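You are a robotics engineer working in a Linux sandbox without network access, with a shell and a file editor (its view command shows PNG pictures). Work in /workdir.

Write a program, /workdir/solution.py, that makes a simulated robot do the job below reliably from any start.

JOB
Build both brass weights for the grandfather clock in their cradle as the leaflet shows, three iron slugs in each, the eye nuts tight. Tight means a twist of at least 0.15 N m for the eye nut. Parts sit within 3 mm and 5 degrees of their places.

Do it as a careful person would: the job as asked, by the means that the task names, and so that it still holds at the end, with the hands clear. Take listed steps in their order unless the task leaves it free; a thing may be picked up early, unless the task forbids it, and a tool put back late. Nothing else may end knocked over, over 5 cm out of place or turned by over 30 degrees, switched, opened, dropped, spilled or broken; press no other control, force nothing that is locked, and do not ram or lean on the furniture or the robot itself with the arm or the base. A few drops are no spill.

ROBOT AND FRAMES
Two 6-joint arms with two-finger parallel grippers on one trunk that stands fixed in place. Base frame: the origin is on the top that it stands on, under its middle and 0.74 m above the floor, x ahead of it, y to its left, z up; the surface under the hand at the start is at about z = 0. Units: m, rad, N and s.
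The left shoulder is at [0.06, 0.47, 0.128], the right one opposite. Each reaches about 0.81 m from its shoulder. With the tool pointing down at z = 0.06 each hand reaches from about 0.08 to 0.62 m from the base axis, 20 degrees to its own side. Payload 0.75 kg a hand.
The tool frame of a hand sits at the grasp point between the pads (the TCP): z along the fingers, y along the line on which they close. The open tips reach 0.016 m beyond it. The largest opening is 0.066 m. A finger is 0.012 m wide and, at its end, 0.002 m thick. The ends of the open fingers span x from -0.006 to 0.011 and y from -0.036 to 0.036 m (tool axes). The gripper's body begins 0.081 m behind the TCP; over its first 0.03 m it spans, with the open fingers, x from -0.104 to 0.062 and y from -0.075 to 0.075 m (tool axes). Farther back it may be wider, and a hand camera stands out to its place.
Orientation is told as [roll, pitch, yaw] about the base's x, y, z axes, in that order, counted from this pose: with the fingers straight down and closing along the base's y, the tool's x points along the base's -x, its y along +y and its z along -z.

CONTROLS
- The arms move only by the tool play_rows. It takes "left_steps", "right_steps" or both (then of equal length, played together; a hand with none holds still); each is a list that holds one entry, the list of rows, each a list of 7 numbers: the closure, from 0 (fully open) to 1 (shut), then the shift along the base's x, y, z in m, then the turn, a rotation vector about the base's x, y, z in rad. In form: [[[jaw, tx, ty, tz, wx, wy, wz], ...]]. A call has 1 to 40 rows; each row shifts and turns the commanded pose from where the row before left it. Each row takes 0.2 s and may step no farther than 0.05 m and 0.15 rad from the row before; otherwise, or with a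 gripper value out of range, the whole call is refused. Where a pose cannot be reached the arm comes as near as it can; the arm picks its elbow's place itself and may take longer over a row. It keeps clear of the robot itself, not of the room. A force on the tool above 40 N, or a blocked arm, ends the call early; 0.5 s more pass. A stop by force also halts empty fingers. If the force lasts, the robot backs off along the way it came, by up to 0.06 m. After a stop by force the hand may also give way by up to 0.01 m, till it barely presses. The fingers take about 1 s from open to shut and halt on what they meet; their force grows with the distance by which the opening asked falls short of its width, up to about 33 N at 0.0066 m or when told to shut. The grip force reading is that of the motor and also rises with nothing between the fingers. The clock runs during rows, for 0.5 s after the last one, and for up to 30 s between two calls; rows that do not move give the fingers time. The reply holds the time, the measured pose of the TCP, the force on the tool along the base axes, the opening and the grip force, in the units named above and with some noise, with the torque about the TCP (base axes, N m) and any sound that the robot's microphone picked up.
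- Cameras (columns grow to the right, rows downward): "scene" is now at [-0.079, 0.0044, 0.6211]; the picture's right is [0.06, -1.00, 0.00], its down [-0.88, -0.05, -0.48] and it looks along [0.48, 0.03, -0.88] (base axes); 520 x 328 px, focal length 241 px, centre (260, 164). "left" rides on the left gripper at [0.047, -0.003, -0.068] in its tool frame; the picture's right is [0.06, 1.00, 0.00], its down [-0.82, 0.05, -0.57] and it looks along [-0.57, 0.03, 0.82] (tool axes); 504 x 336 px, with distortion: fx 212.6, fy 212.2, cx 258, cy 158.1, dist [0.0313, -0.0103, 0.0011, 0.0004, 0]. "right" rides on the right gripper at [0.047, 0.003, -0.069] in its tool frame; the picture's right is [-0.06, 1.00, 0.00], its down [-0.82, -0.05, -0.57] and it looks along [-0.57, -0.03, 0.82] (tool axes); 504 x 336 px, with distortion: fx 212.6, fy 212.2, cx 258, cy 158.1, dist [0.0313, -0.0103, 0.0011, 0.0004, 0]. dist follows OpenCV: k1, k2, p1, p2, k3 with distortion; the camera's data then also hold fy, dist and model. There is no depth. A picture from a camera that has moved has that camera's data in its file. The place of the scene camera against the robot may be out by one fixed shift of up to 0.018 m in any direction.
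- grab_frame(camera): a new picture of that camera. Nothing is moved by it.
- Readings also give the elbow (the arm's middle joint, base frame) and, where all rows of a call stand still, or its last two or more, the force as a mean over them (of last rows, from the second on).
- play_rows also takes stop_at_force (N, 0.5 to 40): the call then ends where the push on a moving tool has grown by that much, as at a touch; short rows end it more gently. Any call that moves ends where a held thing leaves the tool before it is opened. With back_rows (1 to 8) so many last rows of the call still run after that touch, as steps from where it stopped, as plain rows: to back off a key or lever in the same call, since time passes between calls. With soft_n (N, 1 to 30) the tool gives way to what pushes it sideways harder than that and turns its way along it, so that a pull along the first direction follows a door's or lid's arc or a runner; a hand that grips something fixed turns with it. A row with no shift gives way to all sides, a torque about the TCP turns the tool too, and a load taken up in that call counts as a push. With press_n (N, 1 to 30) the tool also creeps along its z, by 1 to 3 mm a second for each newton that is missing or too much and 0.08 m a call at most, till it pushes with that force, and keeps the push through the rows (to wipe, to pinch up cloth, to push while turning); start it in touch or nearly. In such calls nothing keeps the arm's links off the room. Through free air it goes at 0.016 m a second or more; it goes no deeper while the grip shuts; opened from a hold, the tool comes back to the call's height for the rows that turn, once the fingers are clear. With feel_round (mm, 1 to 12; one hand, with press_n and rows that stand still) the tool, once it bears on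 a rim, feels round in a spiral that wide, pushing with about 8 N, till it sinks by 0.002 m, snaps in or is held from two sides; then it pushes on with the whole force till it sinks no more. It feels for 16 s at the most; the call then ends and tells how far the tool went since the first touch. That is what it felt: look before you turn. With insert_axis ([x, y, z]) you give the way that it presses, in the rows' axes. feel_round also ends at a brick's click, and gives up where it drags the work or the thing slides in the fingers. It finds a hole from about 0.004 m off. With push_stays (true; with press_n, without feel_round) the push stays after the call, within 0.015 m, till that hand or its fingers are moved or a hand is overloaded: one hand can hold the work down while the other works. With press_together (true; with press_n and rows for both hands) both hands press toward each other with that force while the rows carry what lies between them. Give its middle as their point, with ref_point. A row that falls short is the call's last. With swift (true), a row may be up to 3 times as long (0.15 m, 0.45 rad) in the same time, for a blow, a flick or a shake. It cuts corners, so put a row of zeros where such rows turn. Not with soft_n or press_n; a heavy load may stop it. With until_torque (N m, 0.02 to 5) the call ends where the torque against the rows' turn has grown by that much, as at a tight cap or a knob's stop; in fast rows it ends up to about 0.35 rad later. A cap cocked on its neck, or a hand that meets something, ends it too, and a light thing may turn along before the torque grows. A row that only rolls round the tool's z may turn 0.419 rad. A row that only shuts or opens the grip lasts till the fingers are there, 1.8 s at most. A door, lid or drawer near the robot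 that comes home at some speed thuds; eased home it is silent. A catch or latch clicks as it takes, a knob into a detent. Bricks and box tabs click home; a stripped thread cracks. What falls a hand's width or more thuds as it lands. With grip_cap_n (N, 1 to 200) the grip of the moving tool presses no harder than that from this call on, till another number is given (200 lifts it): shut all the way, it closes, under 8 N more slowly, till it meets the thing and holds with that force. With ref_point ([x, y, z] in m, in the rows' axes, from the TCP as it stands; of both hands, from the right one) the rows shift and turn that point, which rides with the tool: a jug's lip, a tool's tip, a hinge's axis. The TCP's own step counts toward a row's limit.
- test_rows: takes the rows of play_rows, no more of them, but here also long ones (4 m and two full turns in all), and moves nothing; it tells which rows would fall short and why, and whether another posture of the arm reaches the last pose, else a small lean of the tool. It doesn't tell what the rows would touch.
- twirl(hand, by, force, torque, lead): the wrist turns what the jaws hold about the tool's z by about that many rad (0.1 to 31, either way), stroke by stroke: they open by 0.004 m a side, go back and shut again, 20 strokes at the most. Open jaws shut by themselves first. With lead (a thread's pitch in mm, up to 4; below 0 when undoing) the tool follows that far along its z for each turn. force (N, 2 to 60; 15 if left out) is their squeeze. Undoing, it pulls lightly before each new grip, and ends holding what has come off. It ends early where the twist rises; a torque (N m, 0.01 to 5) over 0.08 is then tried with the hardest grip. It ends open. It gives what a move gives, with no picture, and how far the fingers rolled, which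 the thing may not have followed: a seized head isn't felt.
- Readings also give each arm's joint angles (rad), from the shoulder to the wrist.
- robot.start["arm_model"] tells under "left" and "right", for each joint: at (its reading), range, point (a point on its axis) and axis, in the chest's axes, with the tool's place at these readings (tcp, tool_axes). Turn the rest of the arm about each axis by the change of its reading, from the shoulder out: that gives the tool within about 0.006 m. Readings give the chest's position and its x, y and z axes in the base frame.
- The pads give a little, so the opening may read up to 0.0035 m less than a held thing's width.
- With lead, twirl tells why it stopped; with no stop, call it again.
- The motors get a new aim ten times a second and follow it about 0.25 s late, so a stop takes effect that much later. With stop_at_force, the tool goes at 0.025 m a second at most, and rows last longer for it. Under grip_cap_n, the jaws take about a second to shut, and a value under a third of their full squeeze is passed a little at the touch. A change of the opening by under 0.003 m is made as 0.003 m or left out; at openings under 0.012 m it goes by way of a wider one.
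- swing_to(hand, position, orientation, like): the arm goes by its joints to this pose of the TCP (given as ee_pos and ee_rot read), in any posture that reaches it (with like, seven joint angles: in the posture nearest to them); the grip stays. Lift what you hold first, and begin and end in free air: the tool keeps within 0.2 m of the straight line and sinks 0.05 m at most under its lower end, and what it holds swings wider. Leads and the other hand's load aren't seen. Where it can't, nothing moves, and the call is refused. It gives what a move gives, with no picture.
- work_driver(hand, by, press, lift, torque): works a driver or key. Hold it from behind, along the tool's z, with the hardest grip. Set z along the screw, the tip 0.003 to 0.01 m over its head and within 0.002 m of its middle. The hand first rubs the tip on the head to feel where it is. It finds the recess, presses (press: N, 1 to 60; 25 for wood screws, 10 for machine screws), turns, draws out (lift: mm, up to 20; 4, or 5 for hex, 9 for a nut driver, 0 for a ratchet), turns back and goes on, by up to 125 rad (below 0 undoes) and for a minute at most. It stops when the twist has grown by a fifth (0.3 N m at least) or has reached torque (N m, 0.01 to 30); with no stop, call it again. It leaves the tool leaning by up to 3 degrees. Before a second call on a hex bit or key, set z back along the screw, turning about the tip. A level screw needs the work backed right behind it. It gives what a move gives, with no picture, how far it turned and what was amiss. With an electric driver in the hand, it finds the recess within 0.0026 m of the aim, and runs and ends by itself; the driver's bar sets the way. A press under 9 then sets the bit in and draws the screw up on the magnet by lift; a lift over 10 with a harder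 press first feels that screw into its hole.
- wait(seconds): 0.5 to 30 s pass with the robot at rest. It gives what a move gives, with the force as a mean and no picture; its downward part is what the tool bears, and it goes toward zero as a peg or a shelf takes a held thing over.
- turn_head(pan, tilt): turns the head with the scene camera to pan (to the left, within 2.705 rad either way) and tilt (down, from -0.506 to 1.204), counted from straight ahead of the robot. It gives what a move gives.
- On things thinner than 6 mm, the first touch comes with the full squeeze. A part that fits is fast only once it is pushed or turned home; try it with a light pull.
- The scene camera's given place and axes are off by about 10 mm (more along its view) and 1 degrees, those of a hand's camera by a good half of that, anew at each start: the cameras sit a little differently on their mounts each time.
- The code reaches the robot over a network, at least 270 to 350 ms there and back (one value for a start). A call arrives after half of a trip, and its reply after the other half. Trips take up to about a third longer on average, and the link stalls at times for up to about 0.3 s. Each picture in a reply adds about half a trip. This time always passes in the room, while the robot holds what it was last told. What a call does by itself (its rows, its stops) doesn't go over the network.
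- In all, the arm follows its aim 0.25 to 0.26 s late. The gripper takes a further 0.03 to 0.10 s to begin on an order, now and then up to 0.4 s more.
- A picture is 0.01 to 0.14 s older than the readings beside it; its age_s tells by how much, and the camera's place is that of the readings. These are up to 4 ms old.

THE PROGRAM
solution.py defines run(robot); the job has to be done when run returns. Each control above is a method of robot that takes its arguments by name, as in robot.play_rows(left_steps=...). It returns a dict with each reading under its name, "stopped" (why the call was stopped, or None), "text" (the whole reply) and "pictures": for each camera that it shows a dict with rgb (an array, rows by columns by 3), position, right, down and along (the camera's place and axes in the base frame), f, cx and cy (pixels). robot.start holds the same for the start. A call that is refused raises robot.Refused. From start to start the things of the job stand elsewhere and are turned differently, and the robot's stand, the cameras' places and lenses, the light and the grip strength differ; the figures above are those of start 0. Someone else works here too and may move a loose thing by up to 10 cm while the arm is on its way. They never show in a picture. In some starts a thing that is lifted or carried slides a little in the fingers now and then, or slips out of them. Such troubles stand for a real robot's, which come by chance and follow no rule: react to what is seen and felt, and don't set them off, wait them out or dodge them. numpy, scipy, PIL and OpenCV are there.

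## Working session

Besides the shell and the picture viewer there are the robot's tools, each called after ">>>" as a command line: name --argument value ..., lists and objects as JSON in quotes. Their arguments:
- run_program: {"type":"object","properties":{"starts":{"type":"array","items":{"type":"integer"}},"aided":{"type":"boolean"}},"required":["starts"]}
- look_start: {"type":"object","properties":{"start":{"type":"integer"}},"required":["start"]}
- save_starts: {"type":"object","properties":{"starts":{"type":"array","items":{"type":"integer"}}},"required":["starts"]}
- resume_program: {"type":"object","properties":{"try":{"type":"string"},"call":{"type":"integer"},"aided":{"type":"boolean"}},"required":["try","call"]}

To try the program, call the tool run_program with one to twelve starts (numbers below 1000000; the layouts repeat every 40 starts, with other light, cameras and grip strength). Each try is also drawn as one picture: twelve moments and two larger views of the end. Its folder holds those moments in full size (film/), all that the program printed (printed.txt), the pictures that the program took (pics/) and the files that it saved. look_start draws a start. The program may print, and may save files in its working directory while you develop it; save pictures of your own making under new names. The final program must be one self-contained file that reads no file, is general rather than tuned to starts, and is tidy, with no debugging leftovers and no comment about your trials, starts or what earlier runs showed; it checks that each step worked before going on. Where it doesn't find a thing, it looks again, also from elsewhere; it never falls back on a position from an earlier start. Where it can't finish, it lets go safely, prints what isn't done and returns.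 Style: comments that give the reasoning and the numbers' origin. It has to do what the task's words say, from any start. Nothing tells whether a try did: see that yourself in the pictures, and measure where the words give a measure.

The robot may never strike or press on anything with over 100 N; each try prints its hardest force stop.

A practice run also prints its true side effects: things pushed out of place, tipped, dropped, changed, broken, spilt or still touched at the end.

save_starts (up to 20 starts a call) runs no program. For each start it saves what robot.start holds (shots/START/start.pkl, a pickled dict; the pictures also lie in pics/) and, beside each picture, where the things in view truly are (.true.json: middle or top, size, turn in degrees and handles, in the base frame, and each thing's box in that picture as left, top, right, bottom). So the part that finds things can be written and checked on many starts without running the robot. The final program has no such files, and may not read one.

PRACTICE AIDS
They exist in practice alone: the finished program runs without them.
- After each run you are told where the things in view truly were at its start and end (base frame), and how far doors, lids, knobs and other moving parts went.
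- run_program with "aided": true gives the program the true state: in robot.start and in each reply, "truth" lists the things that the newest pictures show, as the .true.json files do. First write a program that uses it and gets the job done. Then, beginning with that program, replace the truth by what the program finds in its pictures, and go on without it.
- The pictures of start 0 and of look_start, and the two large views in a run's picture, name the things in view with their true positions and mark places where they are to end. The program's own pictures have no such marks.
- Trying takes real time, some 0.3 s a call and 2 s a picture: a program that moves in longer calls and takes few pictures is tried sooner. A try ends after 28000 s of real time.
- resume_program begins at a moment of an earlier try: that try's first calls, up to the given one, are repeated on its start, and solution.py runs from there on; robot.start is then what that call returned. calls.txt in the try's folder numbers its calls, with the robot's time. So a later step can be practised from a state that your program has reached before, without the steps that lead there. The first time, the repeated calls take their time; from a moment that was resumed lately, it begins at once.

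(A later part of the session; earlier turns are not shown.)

```bash
cd /workdir && wc -l src/*.py dev/*.py && cat src/30_arm.py
```

```text
   113 src/10_kin.py
   183 src/20_shapes.py
   235 src/30_arm.py
   171 src/40_view.py
   323 src/50_find.py
   267 src/60_plan.py
   570 src/70_job.py
    70 dev/an1.py
    16 dev/an10.py
    35 dev/an2.py
    27 dev/an3.py
    24 dev/an4.py
    15 dev/an5.py
    10 dev/an6.py
    20 dev/an7.py
    37 dev/an8.py
    12 dev/an9.py
    19 dev/base0.py
    45 dev/base1.py
    86 dev/base2.py
   121 dev/base3.py
   144 dev/base4.py
    93 dev/base5.py
    17 dev/dbg1.py
     9 dev/dbg2.py
    56 dev/design_survey.py
    45 dev/dims.py
    11 dev/ev_boss.py
    11 dev/ev_held.py
    19 dev/ev_left.py
     7 dev/ev_moves.py
    23 dev/ev_nut.py
    13 dev/ev_nut2.py
    40 dev/ev_plan.py
    16 dev/ev_sup.py
    30 dev/ev_survey.py
    43 dev/exp_stack.py
    17 dev/exp_step.py
    48 dev/fit.py
    29 dev/fric.py
    20 dev/fric2.py
     8 dev/full.py
    29 dev/geo.py
   128 dev/hooks.py
    14 dev/kin.py
   110 dev/kin_old.py
    92 dev/load.py
    95 dev/mock.py
     2 dev/mockdev.py
    21 dev/order_survey.py
   124 dev/shapes_old.py
    19 dev/sheet.py
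  3732 total


# ---------------------------------------------------------------------- arms
# What is wrong with an arm's readings, anew at each start: the offsets of the
# six joints, the shift and tilt of its base, and the shift and turn of its
# camera's mount. These are the spreads that the task's description allows.
ERROR_SPREAD = np.r_[rad([1.5, 0.6, 0.6, 3, 3, 3]), [0.006] * 3, [0.005] * 2,
                     [0.005] * 3, [0.008] * 3]
# Measured from how far each joint trails its command: its stiffness (N m/rad),
# its friction (rad, and as a share of its sag), and the part of the arm's weight
# that the motors leave uncarried, as forces at the wrist and at the TCP (N).
STIFFNESS = np.array([43, 172, 270, 65, 70, 10.0])
FRICTION = np.array([4, 2, 4, 1.5, 1.5, 3]) * 1e-3
LOADED_FRICTION = np.array([0, 0.47, 0.2, 0.1, 0.1, 0])
UNCARRIED = 4.2, 2.0
PARK = np.array([0, -0.7, 1.9, 0, 1.8, 0])  # folded up high on the arm's own side


def camera_pose(picture):
    u, _, v = np.linalg.svd(np.array([picture[k] for k in ("right", "down", "along")]).T)
    return np.array(picture["position"], float), u @ v


class Arm:
    """One arm. Poses and joint angles are the true ones unless named 'read'."""

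    def __init__(self, robot, side):
        self.robot, self.side, self.reply = robot, side, robot.start
        self.shoulder = np.array([0.06, 0.47 if side == "left" else -0.47, 0.128])
        self.errors = np.zeros(len(ERROR_SPREAD))
        self.jaw, self.held = 0.0, None
        self.other = self.lens = None  # the other arm, and what its camera has learnt
        self.way_out = None  # the height to rise to before it may swing
        _, _, p, R = links(self.read)
        eye, axes = camera_pose(robot.start["pictures"][side])
        self.mount = (eye - p - self.shoulder) @ R, R.T @ axes
        self.anchor()

    def reading(self, name):
        return np.array(self.reply[f"{self.side}_{name}"], float)

    @property
    def read(self):
        """Joint angles from the pose reading, which is finer than their own."""
        R = Rotation.from_euler("xyz", self.reading("ee_rot")).as_matrix() @ FINGERS_DOWN
        return inverse(self.reading("ee_pos") - self.shoulder, R)

    @property
    def q(self):
        return self.read + self.errors[:6]

    def base(self, errors=None):
        errors = self.errors if errors is None else errors
        return self.shoulder + errors[6:9], turn(0, errors[9]) @ turn(1, errors[10])

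    def pose(self, q=None):
        origin, axes = self.base()
        _, _, p, R = links(self.q if q is None else q)
        return origin + p @ axes.T, axes @ R

    def joints(self, p, R):
        origin, axes = self.base()
        return inverse((p - origin) @ axes, axes.T @ R)

    def camera(self, read, errors=None):
        """The camera's true place and axes at these joint readings."""
        errors = self.errors if errors is None else errors
        origin, axes = self.base(errors)
        _, _, p, R = links(read + errors[:6])
        return (origin + (p + R @ (self.mount[0] + errors[11:14])) @ axes.T,
                axes @ R @ from_rotvec(errors[14:17]) @ self.mount[1])

    def spheres(self, q, in_tool):
        """Centres (..., n, 3) and radii: the spheres given in the tool frame,
        then seven for the forearm and three for the upper arm."""
        origin, axes = self.base()
        elbow, wrist, p, R = links(q)
        along = np.linspace(0.15, 1, 7)[:, None]
        centres = np.concatenate([p[..., None, :] + in_tool[:, :3] @ np.swapaxes(R, -1, -2),
                                  wrist[..., None, :] + along * (elbow - wrist)[..., None, :],
                                  elbow[..., None, :] * (1 - along[:3])], -2)
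        return origin + centres @ axes.T, np.r_[in_tool[:, 3], [0.042] * 7, [0.05] * 3]

    def in_tool(self):
        """Spheres for the hand as it is now and for what it holds."""
        if self.held:
            return np.vstack([hand_spheres(float(self.reading("opening"))), self.held.spheres()])
        return hand_spheres((1 - self.jaw) * FULL_OPENING)

    def anchor(self):
        """Rows are steps from the commanded pose, which no reading tells.
        Commanding the present pose makes it known without moving the arm."""
        self.command = self.read
        self.reply = self.robot.swing_to(
            hand=self.side, position=self.reading("ee_pos").tolist(),
            orientation=self.reading("ee_rot").tolist(),
            like=self.reading("joint angles").tolist())
        self.goal, self.trim, self.sliding = self.q, np.zeros(6), np.zeros(6)

    def play(self, rows, **options):
        """Gives the reason if the rows were cut short, else None."""
        for i in range(0, len(rows), 40):
            steps = [[[self.jaw, *map(float, row)] for row in rows[i:i + 40]]]
            self.reply = self.robot.play_rows(**{f"{self.side}_steps": steps}, **options)
            self.other.reply = self.reply
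            if reason := self.reply["stopped"]:
                self.anchor()
                return reason
        return None

    def follow(self, path):
        """Pass through these joint angles, one a row. Each command leads its
        joint by the sag and by the friction in the way that the joint slides."""
        if not np.isfinite(path).all():
            raise Trouble(f"a pose is out of the {self.side} arm's reach")
        load = WEIGHT[self.held.kind] if self.held else 0.0
        rows, before = [], self.q
        for q in path:
            change, before = q - before, q
            self.sliding += (np.sign(change) - self.sliding) * np.minimum(np.abs(change) / 0.012, 1)
            _, wrist, p, _ = links(q + 1e-6 * np.eye(7, 6))
            energy = UNCARRIED[0] * wrist[:, 2] + (UNCARRIED[1] + load) * p[:, 2]
            sag = (energy[:6] - energy[6]) / 1e-6 / STIFFNESS
            friction = (FRICTION + LOADED_FRICTION * np.abs(sag)) * self.sliding
            command = q - self.errors[:6] + sag + friction + self.trim
            _, _, p, R = links(np.array([self.command, command]))
            step = np.r_[p[1] - p[0], to_rotvec(R[1] @ R[0].T)]
            n = int(max(norm(step[:3]) / 0.049, norm(step[3:]) / 0.149)) + 1
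            rows += [step / n] * n
            self.command = command
        self.goal = path[-1]
        reason = self.play(rows + [np.zeros(6)])
        if reason and "left the tool" in reason and not self.held:
            # The robot also says so when the hand leaves a part that it has put down.
            self.follow(path[norm(path - self.q, axis=1).argmin():])
        elif reason:
            raise Trouble(f"the {self.side} arm was stopped: {reason}")

    def swing(self, corners):
        """Go through free air on straight lines in joint space, easing in and
        out of every corner, and more slowly with a part in the hand."""
        path, start = [], self.q
        for end in corners:
            line = start + np.linspace(0, 1, 41)[:, None] * (end - start)
            p, R = self.pose(line)
            cost = np.maximum(norm(np.diff(p, axis=0), axis=1) / 0.045,
                              rotation_angle(R[1:], R[:-1]) / 0.14)
            cost = np.r_[0, np.cumsum(np.maximum(cost, np.abs(end - start).max() / 40 / 0.14))]
            pace = np.r_[0.3, 0.7, np.ones(int(cost[-1] * (1.4 if self.held else 1))), 0.5, 0.2]
            share = np.interp(np.cumsum(pace) / pace.sum() * cost[-1], cost, np.linspace(0, 1, 41))
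            path += list(start + share[:, None] * (end - start))
            start = end
        fading, self.trim = np.outer(np.linspace(1, 0, len(path)), self.trim), np.zeros(6)
        self.follow(path + fading)

    def glide(self, p, R=None, step=0.02, gain=1.0):
        """Move straight from where the tool has got to, which also takes out
        what it trailed by. A gain under 1 damps the sideways correction, since
        the joints stick and slip."""
        R = self.pose(self.goal)[1] if R is None else R
        p0, R0 = self.pose()
        shift, twist = (p - p0) * [gain, gain, 1], gain * to_rotvec(R @ R0.T)
        n = int(max(norm(shift) / step, norm(twist) / 0.1)) + 1
        share = np.arange(1, n + 1)[:, None] / n
        self.trim = self.trim + self.goal - self.q
        self.follow(self.joints(p0 + share * shift, from_rotvec(share * twist) @ R0))

    def settle(self, p, R, within=0.0008):
        """Glide to a pose and take out the sideways error that remains."""
        self.glide(p, R)
        for _ in range(4):
            if norm((self.pose()[0] - p)[:2]) > within:
                self.glide(np.r_[p[:2], min(p[2], self.pose()[0][2])], R, gain=0.7)

    def trailing(self):
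        """How far the tool stays above its command. It grows as the tool presses."""
        return self.pose()[0][2] - self.pose(self.goal + self.trim)[0][2]

    def lower(self, p, R, tight=()):
        """Go straight down to a pose in short steps, shortest at the end and
        about the given heights above it. The soft joints turn each millimetre
        of trailing into about 0.6 N, so this stops at a light touch on arrival
        and at about 7 N before. Friction makes the tool trail too, so the count
        begins anew while it still gets on. Gives the height that is left."""
        marks, reached = np.array([0, *tight]), self.pose()[0][2] - p[2]
        first = free = self.trailing()
        for _ in range(60):
            left = self.pose()[0][2] - p[2]
            pressing = self.trailing() - free
            if left < 0.0005 or pressing > (0.005 if left < 0.002 else 0.012) or self.trailing() - first > 0.025:
                break
            if left < reached - 0.0015:
                reached, free = left, min(self.trailing(), free + 0.005)
            ahead = (left - marks)[left - marks > -0.006].min()
            step = min(np.clip(ahead - 0.005, 0.0025, 0.02), left + 0.0005)
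            self.glide(p + (left - step) * UP, R, step=0.007, gain=0.6)
        if pressing > 0.004:  # ease off, lest the hand jump when it lets go
            here, axes = self.pose()
            self.trim = self.trim + self.joints(here + (pressing - 0.002) * UP, axes) - self.q
            self.follow(self.goal[None])
        return left

    def leave(self):
        """Rise straight out of a tight place."""
        if self.way_out is not None:
            p, R = self.pose()
            height, self.way_out = self.way_out, None
            self.glide(np.r_[p[:2], max(height, p[2])], R)

    def roll(self, angle, **options):
        """Turn the last joint alone; such rows may be 0.419 rad long. Gives the
        reason if it was cut short."""
        n = int(abs(angle) / 0.41) + 1
        row = np.r_[0, 0, 0, links(self.command)[3][:, 2] * angle / n]
        self.command = self.command + angle * np.eye(6)[5]
        self.goal = self.goal + angle * np.eye(6)[5]
        return self.play([row] * n + [np.zeros(6)] * 2, **options)

    def twist(self):
        """The torque that the wrist has to overcome to roll on, friction included."""
        return abs(self.reading("wrist_torque") @ self.pose()[1][:, 2])

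    def set_opening(self, opening, **options):
        """Gives the opening that the fingers have come to."""
        self.jaw = float(1 - opening / FULL_OPENING)
        if self.play([np.zeros(6)], **options):
            self.play([np.zeros(6)], **options)
        return float(self.reading("opening"))

    def photograph(self):
        """A picture, and the joint readings that belong to it."""
        picture = self.robot.grab_frame(camera=self.side)["pictures"][self.side]
        eye, axes = camera_pose(picture)
        R = axes @ self.mount[1].T
        return picture, inverse(eye - R @ self.mount[0] - self.shoulder, R)
```

```bash
cd /workdir && cat src/70_job.py
```

```text
# ------------------------------------------------------------------- the job
# Poses (x, y, z, azimuth, tilt) from which the left hand photographs the table;
# the right hand takes their mirror images. In this order the arm stays above
# all that can stand on the table, and the wrist turns enough to show its errors.
SURVEY = [(0.25, 0.2, 0.24, -120, 30), (0.15, 0.55, 0.33, -105, -15), (0.55, 0.35, 0.33, -150, -30),
          (0.15, 0.1, 0.28, 120, -45), (0.35, 0.3, 0.33, -165, -45), (0.2, 0.15, 0.28, -150, -45),
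          (0.25, 0.35, 0.28, -105, -45), (0.1, 0.05, 0.24, -15, -15), (0.3, 0.25, 0.33, 90, 0),
          (0.6, 0.4, 0.33, 120, -45), (0.35, 0.3, 0.33, 75, -15), (0.35, 0.3, 0.33, 45, 15)]
SEARCH_SPOTS = np.array([(x, y, 0) for x, ys in ((-0.02, (-0.2, 0.2)), (0.25, (-0.5, -0.25, 0, 0.25, 0.5)),
                                                 (0.5, (-0.45, -0.15, 0.15, 0.45))) for y in ys])
# How high a part's foot is when it meets the socket, the rod or the slugs.
ENTRY = {"spindle": CRADLE_TOP, "slug": ROD_TIP, "shell": 0.159, "top": ROD_TIP, "nut": ROD_TIP}
NUT_START = 0.182  # the foot of a nut whose countersink rests on the rod
THIN_WALL_GRIP = 15  # N, for the shells
# The twist that is put on a nut beyond the wrist's friction (N m): twice what
# the job asks, and short of the 0.45 at which the eye prises the fingers open.
TIGHT = 0.3
MOST_SETBACKS = 12  # in a row


class Job:
    def __init__(self, robot):
        self.robot, self.scene = robot, None
        self.arms = left, right = [Arm(robot, side) for side in ("left", "right")]
        left.other, right.other = right, left
        self.slack_nuts = {}  # those that are on a rod but not yet tight, by weight
        self.last_seen = np.zeros(3)  # where a search for missing parts begins
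        self.setbacks = 0  # since the last part went on
        self.random = np.random.default_rng(0)

    def varied(self, scores):
        """Scores with some chance in them after a setback, so that a retry goes
        about it in another way."""
        return scores * (1 - min(0.3 * self.setbacks, 0.8) * self.random.random(np.shape(scores)))

    # Moving and looking.
    def go(self, arm, goal):
        arm.leave()
        if not arm.held:
            arm.jaw = 0.0
        way = self.scene.route(arm, goal)
        if way is None:
            raise Trouble(f"the {arm.side} arm finds no free way")
        arm.swing(way)

    def park(self, arm):
        if joint_distance(arm.q, PARK) > 0.15:
            self.go(arm, PARK)

    def view(self, arm):
        """A picture in which what the fingers and the other arm hide is marked."""
        view = View(arm, *arm.photograph())
        own, other = (np.c_[a.spheres(a.q, hand_spheres(float(a.reading("opening"))))] for a in (arm, arm.other))
        view.screens = np.vstack([own[:FINGER_SPHERES * (arm.jaw > 0)], other])
        return view

    def observe(self, arm, viewpoints, count=1, apart=np.pi):
        """Take pictures from the best of these viewpoints that are near at hand.
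        Their azimuths are spread out, modulo the angle 'apart'."""
        (q, azimuth, score), views = viewpoints, []
        for _ in range(count + 3):
            if len(views) == count or score.max(initial=0) <= 0:
                break
            best = self.varied(score / (1 + 0.15 * joint_distance(q, arm.q))).argmax()
            like = np.abs(wrap(azimuth - azimuth[best], apart))
            if self.scene.route(arm, q[best]) is None:
                score = score * (joint_distance(q, q[best]) > 0.5)
                continue
            self.go(arm, q[best])
            views.append(self.view(arm))
            score = score * ramp(like, 0, apart / max(count, 3))
        return views

    # Knowing where the parts are.
    def survey(self):
        """Photograph the table, calibrate the arms on it and find all on it."""
        for arm in self.arms:
            arm.swing([arm.q - 0.2 * np.eye(6)[1], PARK])  # up by the shoulder first
        shots = []
        for turned in (0, 12):
            for arm, mirror in zip(self.arms, (1, -1)):
                for x, y, z, azimuth, tilt in SURVEY:
                    q = arm.joints(np.array([x, mirror * y, z]), attitude(rad(mirror * azimuth), rad(tilt)))
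                    arm.swing([np.clip(q + rad(turned) * np.eye(6)[5], Q_LOW, Q_HIGH)])
                    shots.append((arm, *arm.photograph()))
                arm.swing([PARK])
                arm.lens = Lens([picture for taker, picture, _ in shots if taker is arm])
            views = [View(*shot) for shot in shots]
            agreement = align_landmarks(views, self.arms)
            fixtures = find_fixtures(views)
            if fixtures and agreement > 0.6:
                parts = find_parts(views, fixtures)
                calibrate(views, fixtures, parts)
                self.scene = Scene(fixtures, parts, plan_of(views, 0.0)["table"] > 0.6)
                return
        raise Trouble("the cradle and what stands round it were not found")

    def lose(self, part):
        """Forget a part, and keep clear of where it may be until it is found."""
        self.scene.loose = [other for other in self.scene.loose if other is not part]
        self.last_seen = part.p * [1, 1, 0]
        self.scene.doubtful.append(post(*part.p[:2], 0.13, part.height))

    def gone(self, views):
        """The loose parts in whose place the pictures show bare table."""
        def bare(view, part):
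            core = part.pieces()[0][1].mean(0) + 0.004 * np.vstack([np.eye(3), -np.eye(3)])
            return view.shows(core[0], 0.45) and view.looks("table", view.project(core)).mean() > 0.8

        return [part for part in self.scene.loose if any(bare(view, part) for view in views)]

    def search(self):
        """Look for missing parts, from where the last one was lost outward."""
        scene = self.scene
        spots = sorted(SEARCH_SPOTS, key=lambda spot: norm(spot - self.last_seen))
        for spot in [self.last_seen] + spots:
            arm = self.arms[int(spot[1] < 0)]
            self.park(arm.other)
            views = self.observe(arm, scene.viewpoints(arm, spot[None], (50, 65, 80), (0.3, 0.35)), 3, 2 * np.pi)
            scene.loose = [part for part in scene.loose if part not in self.gone(views)]
            scene.loose += find_parts(views, scene.things())
            if not scene.missing():
                scene.doubtful = []
                return
        self.last_seen = SEARCH_SPOTS[np.argmax(norm(SEARCH_SPOTS - self.last_seen, axis=1))] / 2
        raise Trouble(f"nowhere to be seen: {', '.join(scene.missing())}")

    def locate(self, view, part, reaches, least=0.5):
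        """Refine a loose part's place, and make sure that nothing has gone. The
        part counts as gone if its share of support is under 'least'."""
        seen = part.copy()
        round_part = part.upright and part.kind != "nut"
        fit([view], [seen], reaches, ON_TABLE * [1, 1, 1, 1, 1, not round_part], pointing=0.0003)
        share = support([view], seen)[1]
        if share >= 0.5:
            part.p, part.R = seen.p, seen.R
        lost = [other for other in self.gone([view]) if other is not part] + [part] * int(share < least)
        for thing in lost:
            self.lose(thing)
        if lost:
            raise Trouble(f"a {lost[0].kind} is not where it was")

    def look_at(self, arm, part):
        self.park(arm.other)
        points = np.array([part.along(0.01), part.along(0.7 * part.height)])
        for view in self.observe(arm, self.scene.viewpoints(arm, points, (35, 50, 65), (0.17, 0.21, 0.26), [part])):
            self.locate(view, part, (14, 8, 4, 2, 2))

    # Handling parts.
    def pick(self, arm, part, rate):
        """Take a part off the table. 'rate' turns the scores of its grips there
        into scores for the whole way that it is to go."""
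        scene = self.scene
        self.look_at(arm, part)
        rating = rate(scene.grip_scores(arm, part))
        if rating.max() <= 0:
            raise Trouble(f"a {part.kind} cannot be reached after all")
        grip = np.unravel_index(self.varied(rating).argmax(), rating.shape)
        p, R = (array[grip] for array in grip_poses(part))
        rise = scene.columns(arm, part, p, R)[1]
        self.go(arm, arm.joints(p + rise * UP, R))
        arm.way_out = p[2] + rise
        view = self.view(arm)
        if part.kind != "spindle" and view.shows(part.along(0.8 * part.height)):
            self.locate(view, part, (8, 4, 2, 2), least=0)
            p, R = (array[grip] for array in grip_poses(part))
        if pre_opening(part.kind) < FULL_OPENING:
            arm.set_opening(pre_opening(part.kind))
        arm.settle(p + (rise - 0.006) * UP, R, 0.0015)
        left = arm.lower(p, R)
        if left > 0.003:
            self.lose(part)
            raise Trouble(f"the fingers met something on their way to a {part.kind}")
        before = arm.pose()
        arm.set_opening(0, grip_cap_n=THIN_WALL_GRIP if part.kind == "shell" else 200)
        # The pads draw the part into the plane midway between them.
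        held = part.seen_from(*before)
        gripped = held.along(GRIPS[part.kind][grip[0]][1]) * [1, 0, 1]
        held.R = from_rotvec(np.cross(held.R[:, 2], unit(held.R[:, 2] * [1, 0, 1]))) @ held.R
        held.p = gripped - held.R[:, 2] * GRIPS[part.kind][grip[0]][1]
        arm.held = held
        scene.loose.remove(part)
        self.check_hold(arm)
        arm.leave()
        self.check_hold(arm)

    def holds(self, arm):
        """The pads give by up to 0.0035 m on the wide parts."""
        width = WIDTH[arm.held.kind]
        return max(width - 0.006, 0.002) < arm.reading("opening") < width + 0.003

    def check_hold(self, arm):
        if not self.holds(arm):
            raise Trouble(f"the {arm.held.kind} is not between the fingers")

    def release(self, arm):
        """Let go, rise and open wide. Gives the part as it was left."""
        part, arm.held = arm.held.carried_by(*arm.pose()), None
        arm.set_opening(pre_opening(part.kind), grip_cap_n=200)
        arm.leave()
        if arm.jaw > 0:
            arm.set_opening(FULL_OPENING)
        return part

    def measure(self, arm, views, references=()):
        """Find how the held part lies in the fingers, and where the references
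        are against it."""
        p, R = arm.pose()
        views = views + [self.view(arm)]
        share, part, references = fit_held(views, arm.held, p, R, references)
        if share < 0.3:
            raise Trouble(f"the {part.kind} in the hand cannot be made out")
        arm.held = part.seen_from(p, R)
        return references

    def placing(self, arm, spot, yaws, beneath=()):
        """The best yaw for standing the held part on a spot: the score, the
        yaw, and the rise above the tool's pose there."""
        p, R = carrying_poses(arm.held, spot, turn(2, yaws))
        score, rise = self.scene.columns(arm, Thing(arm.held.kind, spot), p, R, beneath)
        best = self.varied(score / (1 + 0.05 * joint_distance(np.nan_to_num(arm.joints(p, R)), arm.q))).argmax()
        return score[best], yaws[best], rise[best]

    def find_boss(self, arm, index):
        """Hold a spindle up for the other camera, which sees the square boss
        under the disc from the side. Its outline tells the yaw."""
        scene = self.scene
        for height in (0.17, 0.13, 0.09, 0.05):
            q = arm.joints(*carrying_poses(arm.held, scene.seat(index, height), turn(2, SPINS)))
            room = room_round(arm, np.nan_to_num(q), arm.in_tool(), scene.obstacles(), [arm.other.q])
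            score = np.minimum(range_left(q) / 0.2, ramp(room, 0.01, 0.03)) - 0.1 * np.abs(np.nan_to_num(q[:, 3]))
            if score.max() > 0.5:
                break
        self.go(arm, q[score.argmax()])
        boss = arm.held.carried_by(*arm.pose()).along(0.007)
        viewpoints = scene.viewpoints(arm.other, boss[None], (0, 6, 12), (0.15, 0.18, 0.22))
        views = self.observe(arm.other, viewpoints, 4, np.pi / 2)
        self.measure(arm, views)
        spindle = arm.held.carried_by(*arm.pose())
        spindle.R = spindle.R @ turn(2, boss_yaw(views, spindle))
        spindle.yaw_known = True
        arm.held = spindle.seen_from(*arm.pose())

    def put_on(self, arm, index):
        """Add the held part to a weight."""
        scene, (kind, height) = self.scene, STEPS[self.scene.steps[index]]
        if kind == "spindle" and not arm.held.yaw_known:
            self.find_boss(arm, index)
        height = NUT_START if kind == "nut" else height
        yaws = bearing(scene.cradle.R[:, 0]) + SPINS[::9 if kind == "spindle" else 1]
        beneath, target = scene.beneath(index), scene.seat(index, height)
        self.park(arm.other)
        score, yaw, rise = self.placing(arm, target, yaws, beneath)
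        if score <= 0:
            return self.set_aside(arm)
        p, R = carrying_poses(arm.held, target, turn(2, yaw))
        self.go(arm, arm.joints(p + rise * UP, R))
        self.check_hold(arm)
        arm.way_out = p[2] + rise
        # The other camera looks along the line on which the fingers close, so
        # that it sees what the hand's own camera cannot judge.
        part = arm.held.carried_by(*arm.pose())
        points = np.array([part.along(0.01), Thing(kind, target).along(0.7 * part.height)])
        q, azimuth, score = scene.viewpoints(
            arm.other, points, (12, 22, 32, 42), np.array([0.16, 0.19, 0.23, 0.28]) + 0.3 * np.ptp(points[:, 2]),
            beneath + [scene.cradle], arm.joints(p + np.outer([0, rise / 2], UP), R))
        score = score * (0.3 + np.abs(heading(azimuth) @ R[:, 1]))
        views = self.observe(arm.other, (q, azimuth, score), 2 if kind in ("spindle", "nut") else 1)
        seen = self.measure(arm, views, [scene.cradle] + scene.stacks[index])[-1]
        shift = seen.along(ENTRY[kind]) - beneath[0].along(ENTRY[kind])
        target = target + shift * [1, 1, 0]
        if self.placing(arm, target, np.array([yaw]), beneath)[0] <= -0.2:
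            raise Trouble(f"the {kind} has slid too far in the fingers")
        # A boss that is turned by over 4 degrees stays in the socket's chamfer.
        for twist in rad([0, 5, -5, 10, -10]):
            p, R = carrying_poses(arm.held, target, turn(2, yaw + twist))
            arm.settle(p + (ENTRY[kind] + 0.012 - height) * UP, R)
            left = arm.lower(p, R, [ENTRY[kind] - height])
            self.check_hold(arm)
            if not (kind == "spindle" and 0.008 < left < 0.0125):
                break
        else:
            arm.held.yaw_known = False
        if left > (0.002 if kind == "nut" else 0.003):
            raise Trouble(f"the {kind} stuck {1000 * left:.0f} mm above its place")
        part = self.release(arm)
        self.confirm(arm, part, target)
        scene.set_steps(index, scene.steps[index] + 1)
        self.setbacks = 0
        if kind == "nut":
            self.slack_nuts[index] = part

    def confirm(self, arm, part, target):
        """Check that a part has stayed in its place. If the pictures from where
        the hands are leave a doubt, the arm looks again from two other sides."""
        def in_place(views):
            part.p = target.copy()
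            fit(views, [part], (4, 3, 2), (0.0015, 0.0015, 0.003, 0.02, 0.02, 0.2 * (part.kind == "nut")))
            count, share = support(views, part)
            return count > 8 and share > 0.1 and norm(part.p - target) < 0.004

        if in_place([self.view(taker) for taker in self.arms]):
            return
        scene = self.scene
        scene.doubtful.append(post(*target[:2], 0.04, 0.23))
        self.park(arm.other)
        viewpoints = scene.viewpoints(arm, part.middle[None], (15, 30, 45), (0.19, 0.23, 0.28),
                                      scene.stacks[0] + scene.stacks[1])
        views = self.observe(arm, viewpoints, 2)
        scene.doubtful.pop()
        if not in_place(views):
            self.lose(part)
            raise Trouble(f"the {part.kind} did not stay in its place")

    # Making parts reachable.
    def staging_spot(self, part, reach):
        """A free spot from which a part can go on to the weights, and which
        scores well by 'reach'. Gives the score and the spot."""
        scene, kind = self.scene, part.kind
        steps = [step for step, (its_kind, _) in enumerate(STEPS) if its_kind == kind]
        later = scene.later(steps[-1])
        later.loose = [other for other in scene.loose if other is not part]
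        seats = [index for index in (0, 1) if scene.steps[index] <= steps[-1]]
        fitting = {(arm, index): later.fitting_scores(arm, index) for arm in self.arms for index in seats}
        spots = scene.free_spots([part])
        spots = spots[norm(spots - part.p, axis=1) > 0.1]
        best = -1, None
        for spot in sorted(spots, key=lambda spot: norm(spot - scene.cradle.p + [0.13, 0, 0]))[:120:2]:
            placed = Thing(kind, spot)
            score = reach(placed)
            if score > best[0]:
                picks = {arm: later.grip_scores(arm, placed) for arm in self.arms}
                onward = min((max(match_grips(picks[arm], fitting[arm, index], placed, kind == "spindle").max()
                                  for arm in self.arms) for index in seats), default=1)
                best = max(best, (min(score, max(onward, 0.01)), spot), key=lambda option: option[0])
            if best[0] > 0.7:
                break
        return best

    def set_aside(self, arm):
        """Stand the held part on a free spot of the table."""
        self.park(arm.other)
        part = arm.held.carried_by(*arm.pose())
        score, spot = self.staging_spot(part, lambda placed: self.placing(arm, placed.p, SPINS)[0])
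        if score <= 0:
            raise Trouble(f"there is no room to put the {part.kind} down")
        _, yaw, rise = self.placing(arm, spot, SPINS)
        p, R = carrying_poses(arm.held, spot, turn(2, yaw))
        self.go(arm, arm.joints(p + rise * UP, R))
        self.check_hold(arm)
        arm.way_out = p[2] + rise
        arm.lower(p - 0.002 * UP, R)
        part = self.release(arm)
        part.p, part.R = part.p * [1, 1, 0], turn(2, bearing(part.R[:, 0]))
        self.scene.loose.append(part)

    def relay(self, part):
        """Move a part to where it is easier to take. Gives whether it could."""
        scene = self.scene
        if part.kind == "nut" and not part.upright:
            return self.drag(part)
        picks = {arm: scene.grip_scores(arm, part) for arm in self.arms}
        for arm in sorted(self.arms, key=lambda arm: -picks[arm].max()):
            if picks[arm].max() > 0:
                def rate(pick, placed):
                    return match_grips(pick, scene.grip_scores(arm, placed), part, False)

                score, spot = self.staging_spot(part, lambda placed: rate(picks[arm], placed).max())
                if score > 0.02:
                    self.pick(arm, part, lambda pick: rate(pick, Thing(part.kind, spot)))
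                    self.set_aside(arm)
                    return True
        return False

    def drag(self, nut):
        """Where the open fingers have no room beside a lying nut, their shut
        tips still fit into its eye. Drawn along, it turns to trail behind them."""
        scene = self.scene
        eye = nut.along(RING_MIDDLE) * [1, 1, 0]
        fitting = {(arm, index): scene.fitting_scores(arm, index)
                   for arm in self.arms for index in (0, 1) if scene.steps[index] == len(STEPS) - 1}
        solids, options = scene.obstacles([nut]), []
        for end in scene.free_spots([nut]):
            if 0.06 < norm(end - eye) < 0.17:
                way = eye + np.outer(np.linspace(0, 1, 8), end - eye) + 0.01 * UP
                room = np.minimum(gaps(way, np.zeros(1), solids), 0.045)
                if (np.diff(room) > -0.001).all():
                    lying = resting("nut", end, rad(103), RING_MIDDLE + 0.006, bearing(end - eye))
                    others = copy.copy(scene)
                    others.loose = [part for part in scene.loose if part is not nut]
                    onward = max((match_grips(others.grip_scores(arm, lying), put, lying, False).max()
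                                  for (arm, _), put in fitting.items()), default=1)
                    options.append((max(onward, 0.05) - norm(end - eye), end, lying))
        plans = [(scene.dragging(arm, nut, end)[0], value, arm, end, lying)
                 for value, end, lying in sorted(options, key=lambda option: -option[0])[:24] for arm in self.arms]
        plans = [plan for plan in plans if plan[0] > 0]
        if not plans:
            return False
        _, _, arm, end, lying = max(plans, key=lambda plan: min(plan[0], 0.6) + plan[1])
        self.look_at(arm, nut)
        score, p, R = scene.dragging(arm, nut, end)
        if score <= 0:
            raise Trouble("a nut cannot be reached after all")
        self.go(arm, arm.joints(p + 0.07 * UP, R))
        arm.way_out = p[2] + 0.07
        arm.set_opening(0.001)
        arm.settle(p + 0.025 * UP, R)
        arm.lower(p + 0.0005 * UP, R)
        shift = end - nut.along(RING_MIDDLE) * [1, 1, 0]
        for share in np.linspace(0, 1, int(norm(shift) / 0.02) + 2)[1:]:
            arm.glide(p + share * shift + 0.0005 * UP, R, step=0.007)
        nut.p, nut.R = lying.p, lying.R
        arm.leave()
        return True

    # The nuts.
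    def screwing_pose(self, index, nut):
        """The arm and its joint angles with the fingertips astride the top of the
        eye, as near to upright as it reaches, and a stroke ahead of the wrist."""
        wire = self.scene.seat(index, NUT_START - 0.003 + RING_MIDDLE + RING_RADIUS)
        for tilt in rad(np.arange(0, 25, 3)):
            for arm in sorted(self.arms, key=lambda arm: norm(arm.shoulder - wire)):
                R = attitude(bearing(wire - arm.shoulder), tilt)
                p = wire - 0.003 * R[:, 2]
                q = arm.joints(p + np.outer([0, 0.04], UP), R)
                if range_left(q).min() > 0.08:
                    across = nut.R[:, 0] @ R
                    q[:, 5] += np.arctan2(-across[0], across[1])
                    q[:, 5] += wrap(q[0, 5] + 1.1, np.pi) - 1.1 - q[0, 5]
                    return arm, q
        raise Trouble("no arm reaches the nut from above")

    def tighten(self, index):
        """Run a nut down its thread by half turns, after which the flat eye lies
        between the fingers as before. It takes six turns to the top."""
        nut = self.slack_nuts[index]
        arm, (low, high) = self.screwing_pose(index, nut)
        self.park(arm.other)
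        self.go(arm, high)
        p, R = arm.pose(low)
        arm.way_out = p[2] + 0.04
        arm.settle(p + 0.034 * UP, R)
        arm.lower(p, R)
        free = twist = 0.0
        for _ in range(24):
            arm.settle(p, arm.pose(np.r_[low[:5], arm.goal[5]])[1])
            arm.set_opening(0.01)  # gently first, so that the eye turns flat to the pads
            if not 0.002 < arm.set_opening(0) < 0.009:
                arm.set_opening(FULL_OPENING)
                raise Trouble("the nut's eye is not between the fingers")
            end = min(arm.q[5] + np.pi, 1.9)
            if arm.roll(end - arm.q[5], until_torque=0.2):
                while (twist := arm.twist() - free) < TIGHT and arm.q[5] < end + 0.7:
                    arm.roll(0.12)
            else:
                free = min(free or 1.0, arm.twist())
            nut.R = turn(2, bearing(arm.pose()[1][:, 1]))
            arm.set_opening(0.046)
            if twist >= TIGHT:
                break
            if arm.roll(-np.pi):
                arm.roll(end - np.pi - arm.q[5])
        else:
            raise Trouble("the nut does not get tight")
        arm.leave()
        del self.slack_nuts[index]
        print(f"Nut {index + 1} took {twist:.2f} N m.")

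    # The order of work.
    def advance(self):
        """Put on one more part in the leaflet's order, or make that possible."""
        scene, step = self.scene, min(self.scene.steps)
        kind = STEPS[step][0]
        seats = [index for index in (0, 1) if scene.steps[index] == step]
        puts = {(arm, index): scene.fitting_scores(arm, index) for arm in self.arms for index in seats}

        def rate(pick, part, arm, index):
            return match_grips(pick, puts[arm, index], part, kind == "spindle")

        holder = next((arm for arm in self.arms if arm.held), None)
        if holder:
            if holder.held.kind != kind:
                return self.set_aside(holder)
            return self.put_on(holder, max(seats, key=lambda index: puts[holder, index].max()))
        parts = [part for part in scene.loose if part.kind == kind]
        options = []
        for part in parts:
            for arm in self.arms:
                pick = scene.grip_scores(arm, part)
                options += [(rate(pick, part, arm, index).max(), part, arm, index) for index in seats]
        # Slugs that the growing stacks would hem in go first.
        later = scene.later(4)
        hemmed = [part for part in parts if kind == "slug"
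                  and max(later.grip_scores(arm, part).max() for arm in self.arms) < 0.5]
        for some, least in ((hemmed, GOOD_ENOUGH), (parts, 0.4), (parts, GOOD_ENOUGH)):
            usable = [option for option in options if option[1] in some and option[0] > least]
            if usable:
                _, part, arm, index = max(usable, key=lambda option: self.varied(option[0]))
                self.pick(arm, part, lambda pick: rate(pick, part, arm, index))
                return self.put_on(arm, index)
            if (least == GOOD_ENOUGH or kind == "nut") and any(self.relay(part) for part in some):
                return None
        neighbours = sorted((norm(other.p - part.p), n) for n, other in enumerate(scene.loose)
                            for part in parts if other.kind != kind)
        if not any(self.relay(scene.loose[n]) for distance, n in neighbours if distance < 0.2):
            for part in parts:
                self.lose(part)
            raise Trouble(f"no {kind} can be reached")
        return None

    def recover(self):
        """After a failed step: give up a part that is no longer held, and rise."""
        for arm in self.arms:
            if arm.held and not self.holds(arm):
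                self.lose(arm.held.carried_by(*arm.pose()))
                opening, arm.held = pre_opening(arm.held.kind), None
                arm.set_opening(opening, grip_cap_n=200)
            if arm.way_out is None and arm.pose()[0][2] < 0.1:
                arm.way_out = arm.pose()[0][2] + 0.04
            arm.leave()

    def build(self):
        scene, failed = self.scene, False
        while min(scene.steps) < len(STEPS) or self.slack_nuts:
            try:
                if failed:
                    self.recover()
                failed = False
                if self.slack_nuts:
                    self.tighten(next(iter(self.slack_nuts)))
                elif scene.missing() and not any(arm.held for arm in self.arms):
                    self.search()
                else:
                    self.advance()
            except Trouble as trouble:
                print(f"Trying again, as {trouble}.")
                self.setbacks, failed = self.setbacks + 1, True
                if self.setbacks > MOST_SETBACKS:
                    raise

    def finish(self):
        """Put down what is still held, and take the hands out of the way."""
        for arm in self.arms:
            try:
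                self.recover()
                if arm.held:
                    self.set_aside(arm)
                self.park(arm)
            except (Trouble, self.robot.Refused) as trouble:
                print(f"The {arm.side} arm stays where it is, as {trouble}.")

    def report(self):
        for index in (0, 1):
            steps = self.scene.steps[index] if self.scene else 0
            lacking = [kind for kind, _ in STEPS[steps:]] + ["tightening"] * (index in self.slack_nuts)
            print(f"Weight {index + 1}: " + (f"not done: {', '.join(lacking)}." if lacking else "done."))


def run(robot):
    job = Job(robot)
    try:
        job.survey()
        job.build()
    except (Trouble, robot.Refused) as trouble:
        print(f"Giving up, as {trouble}.")
    if job.scene:
        job.finish()
    job.report()
```

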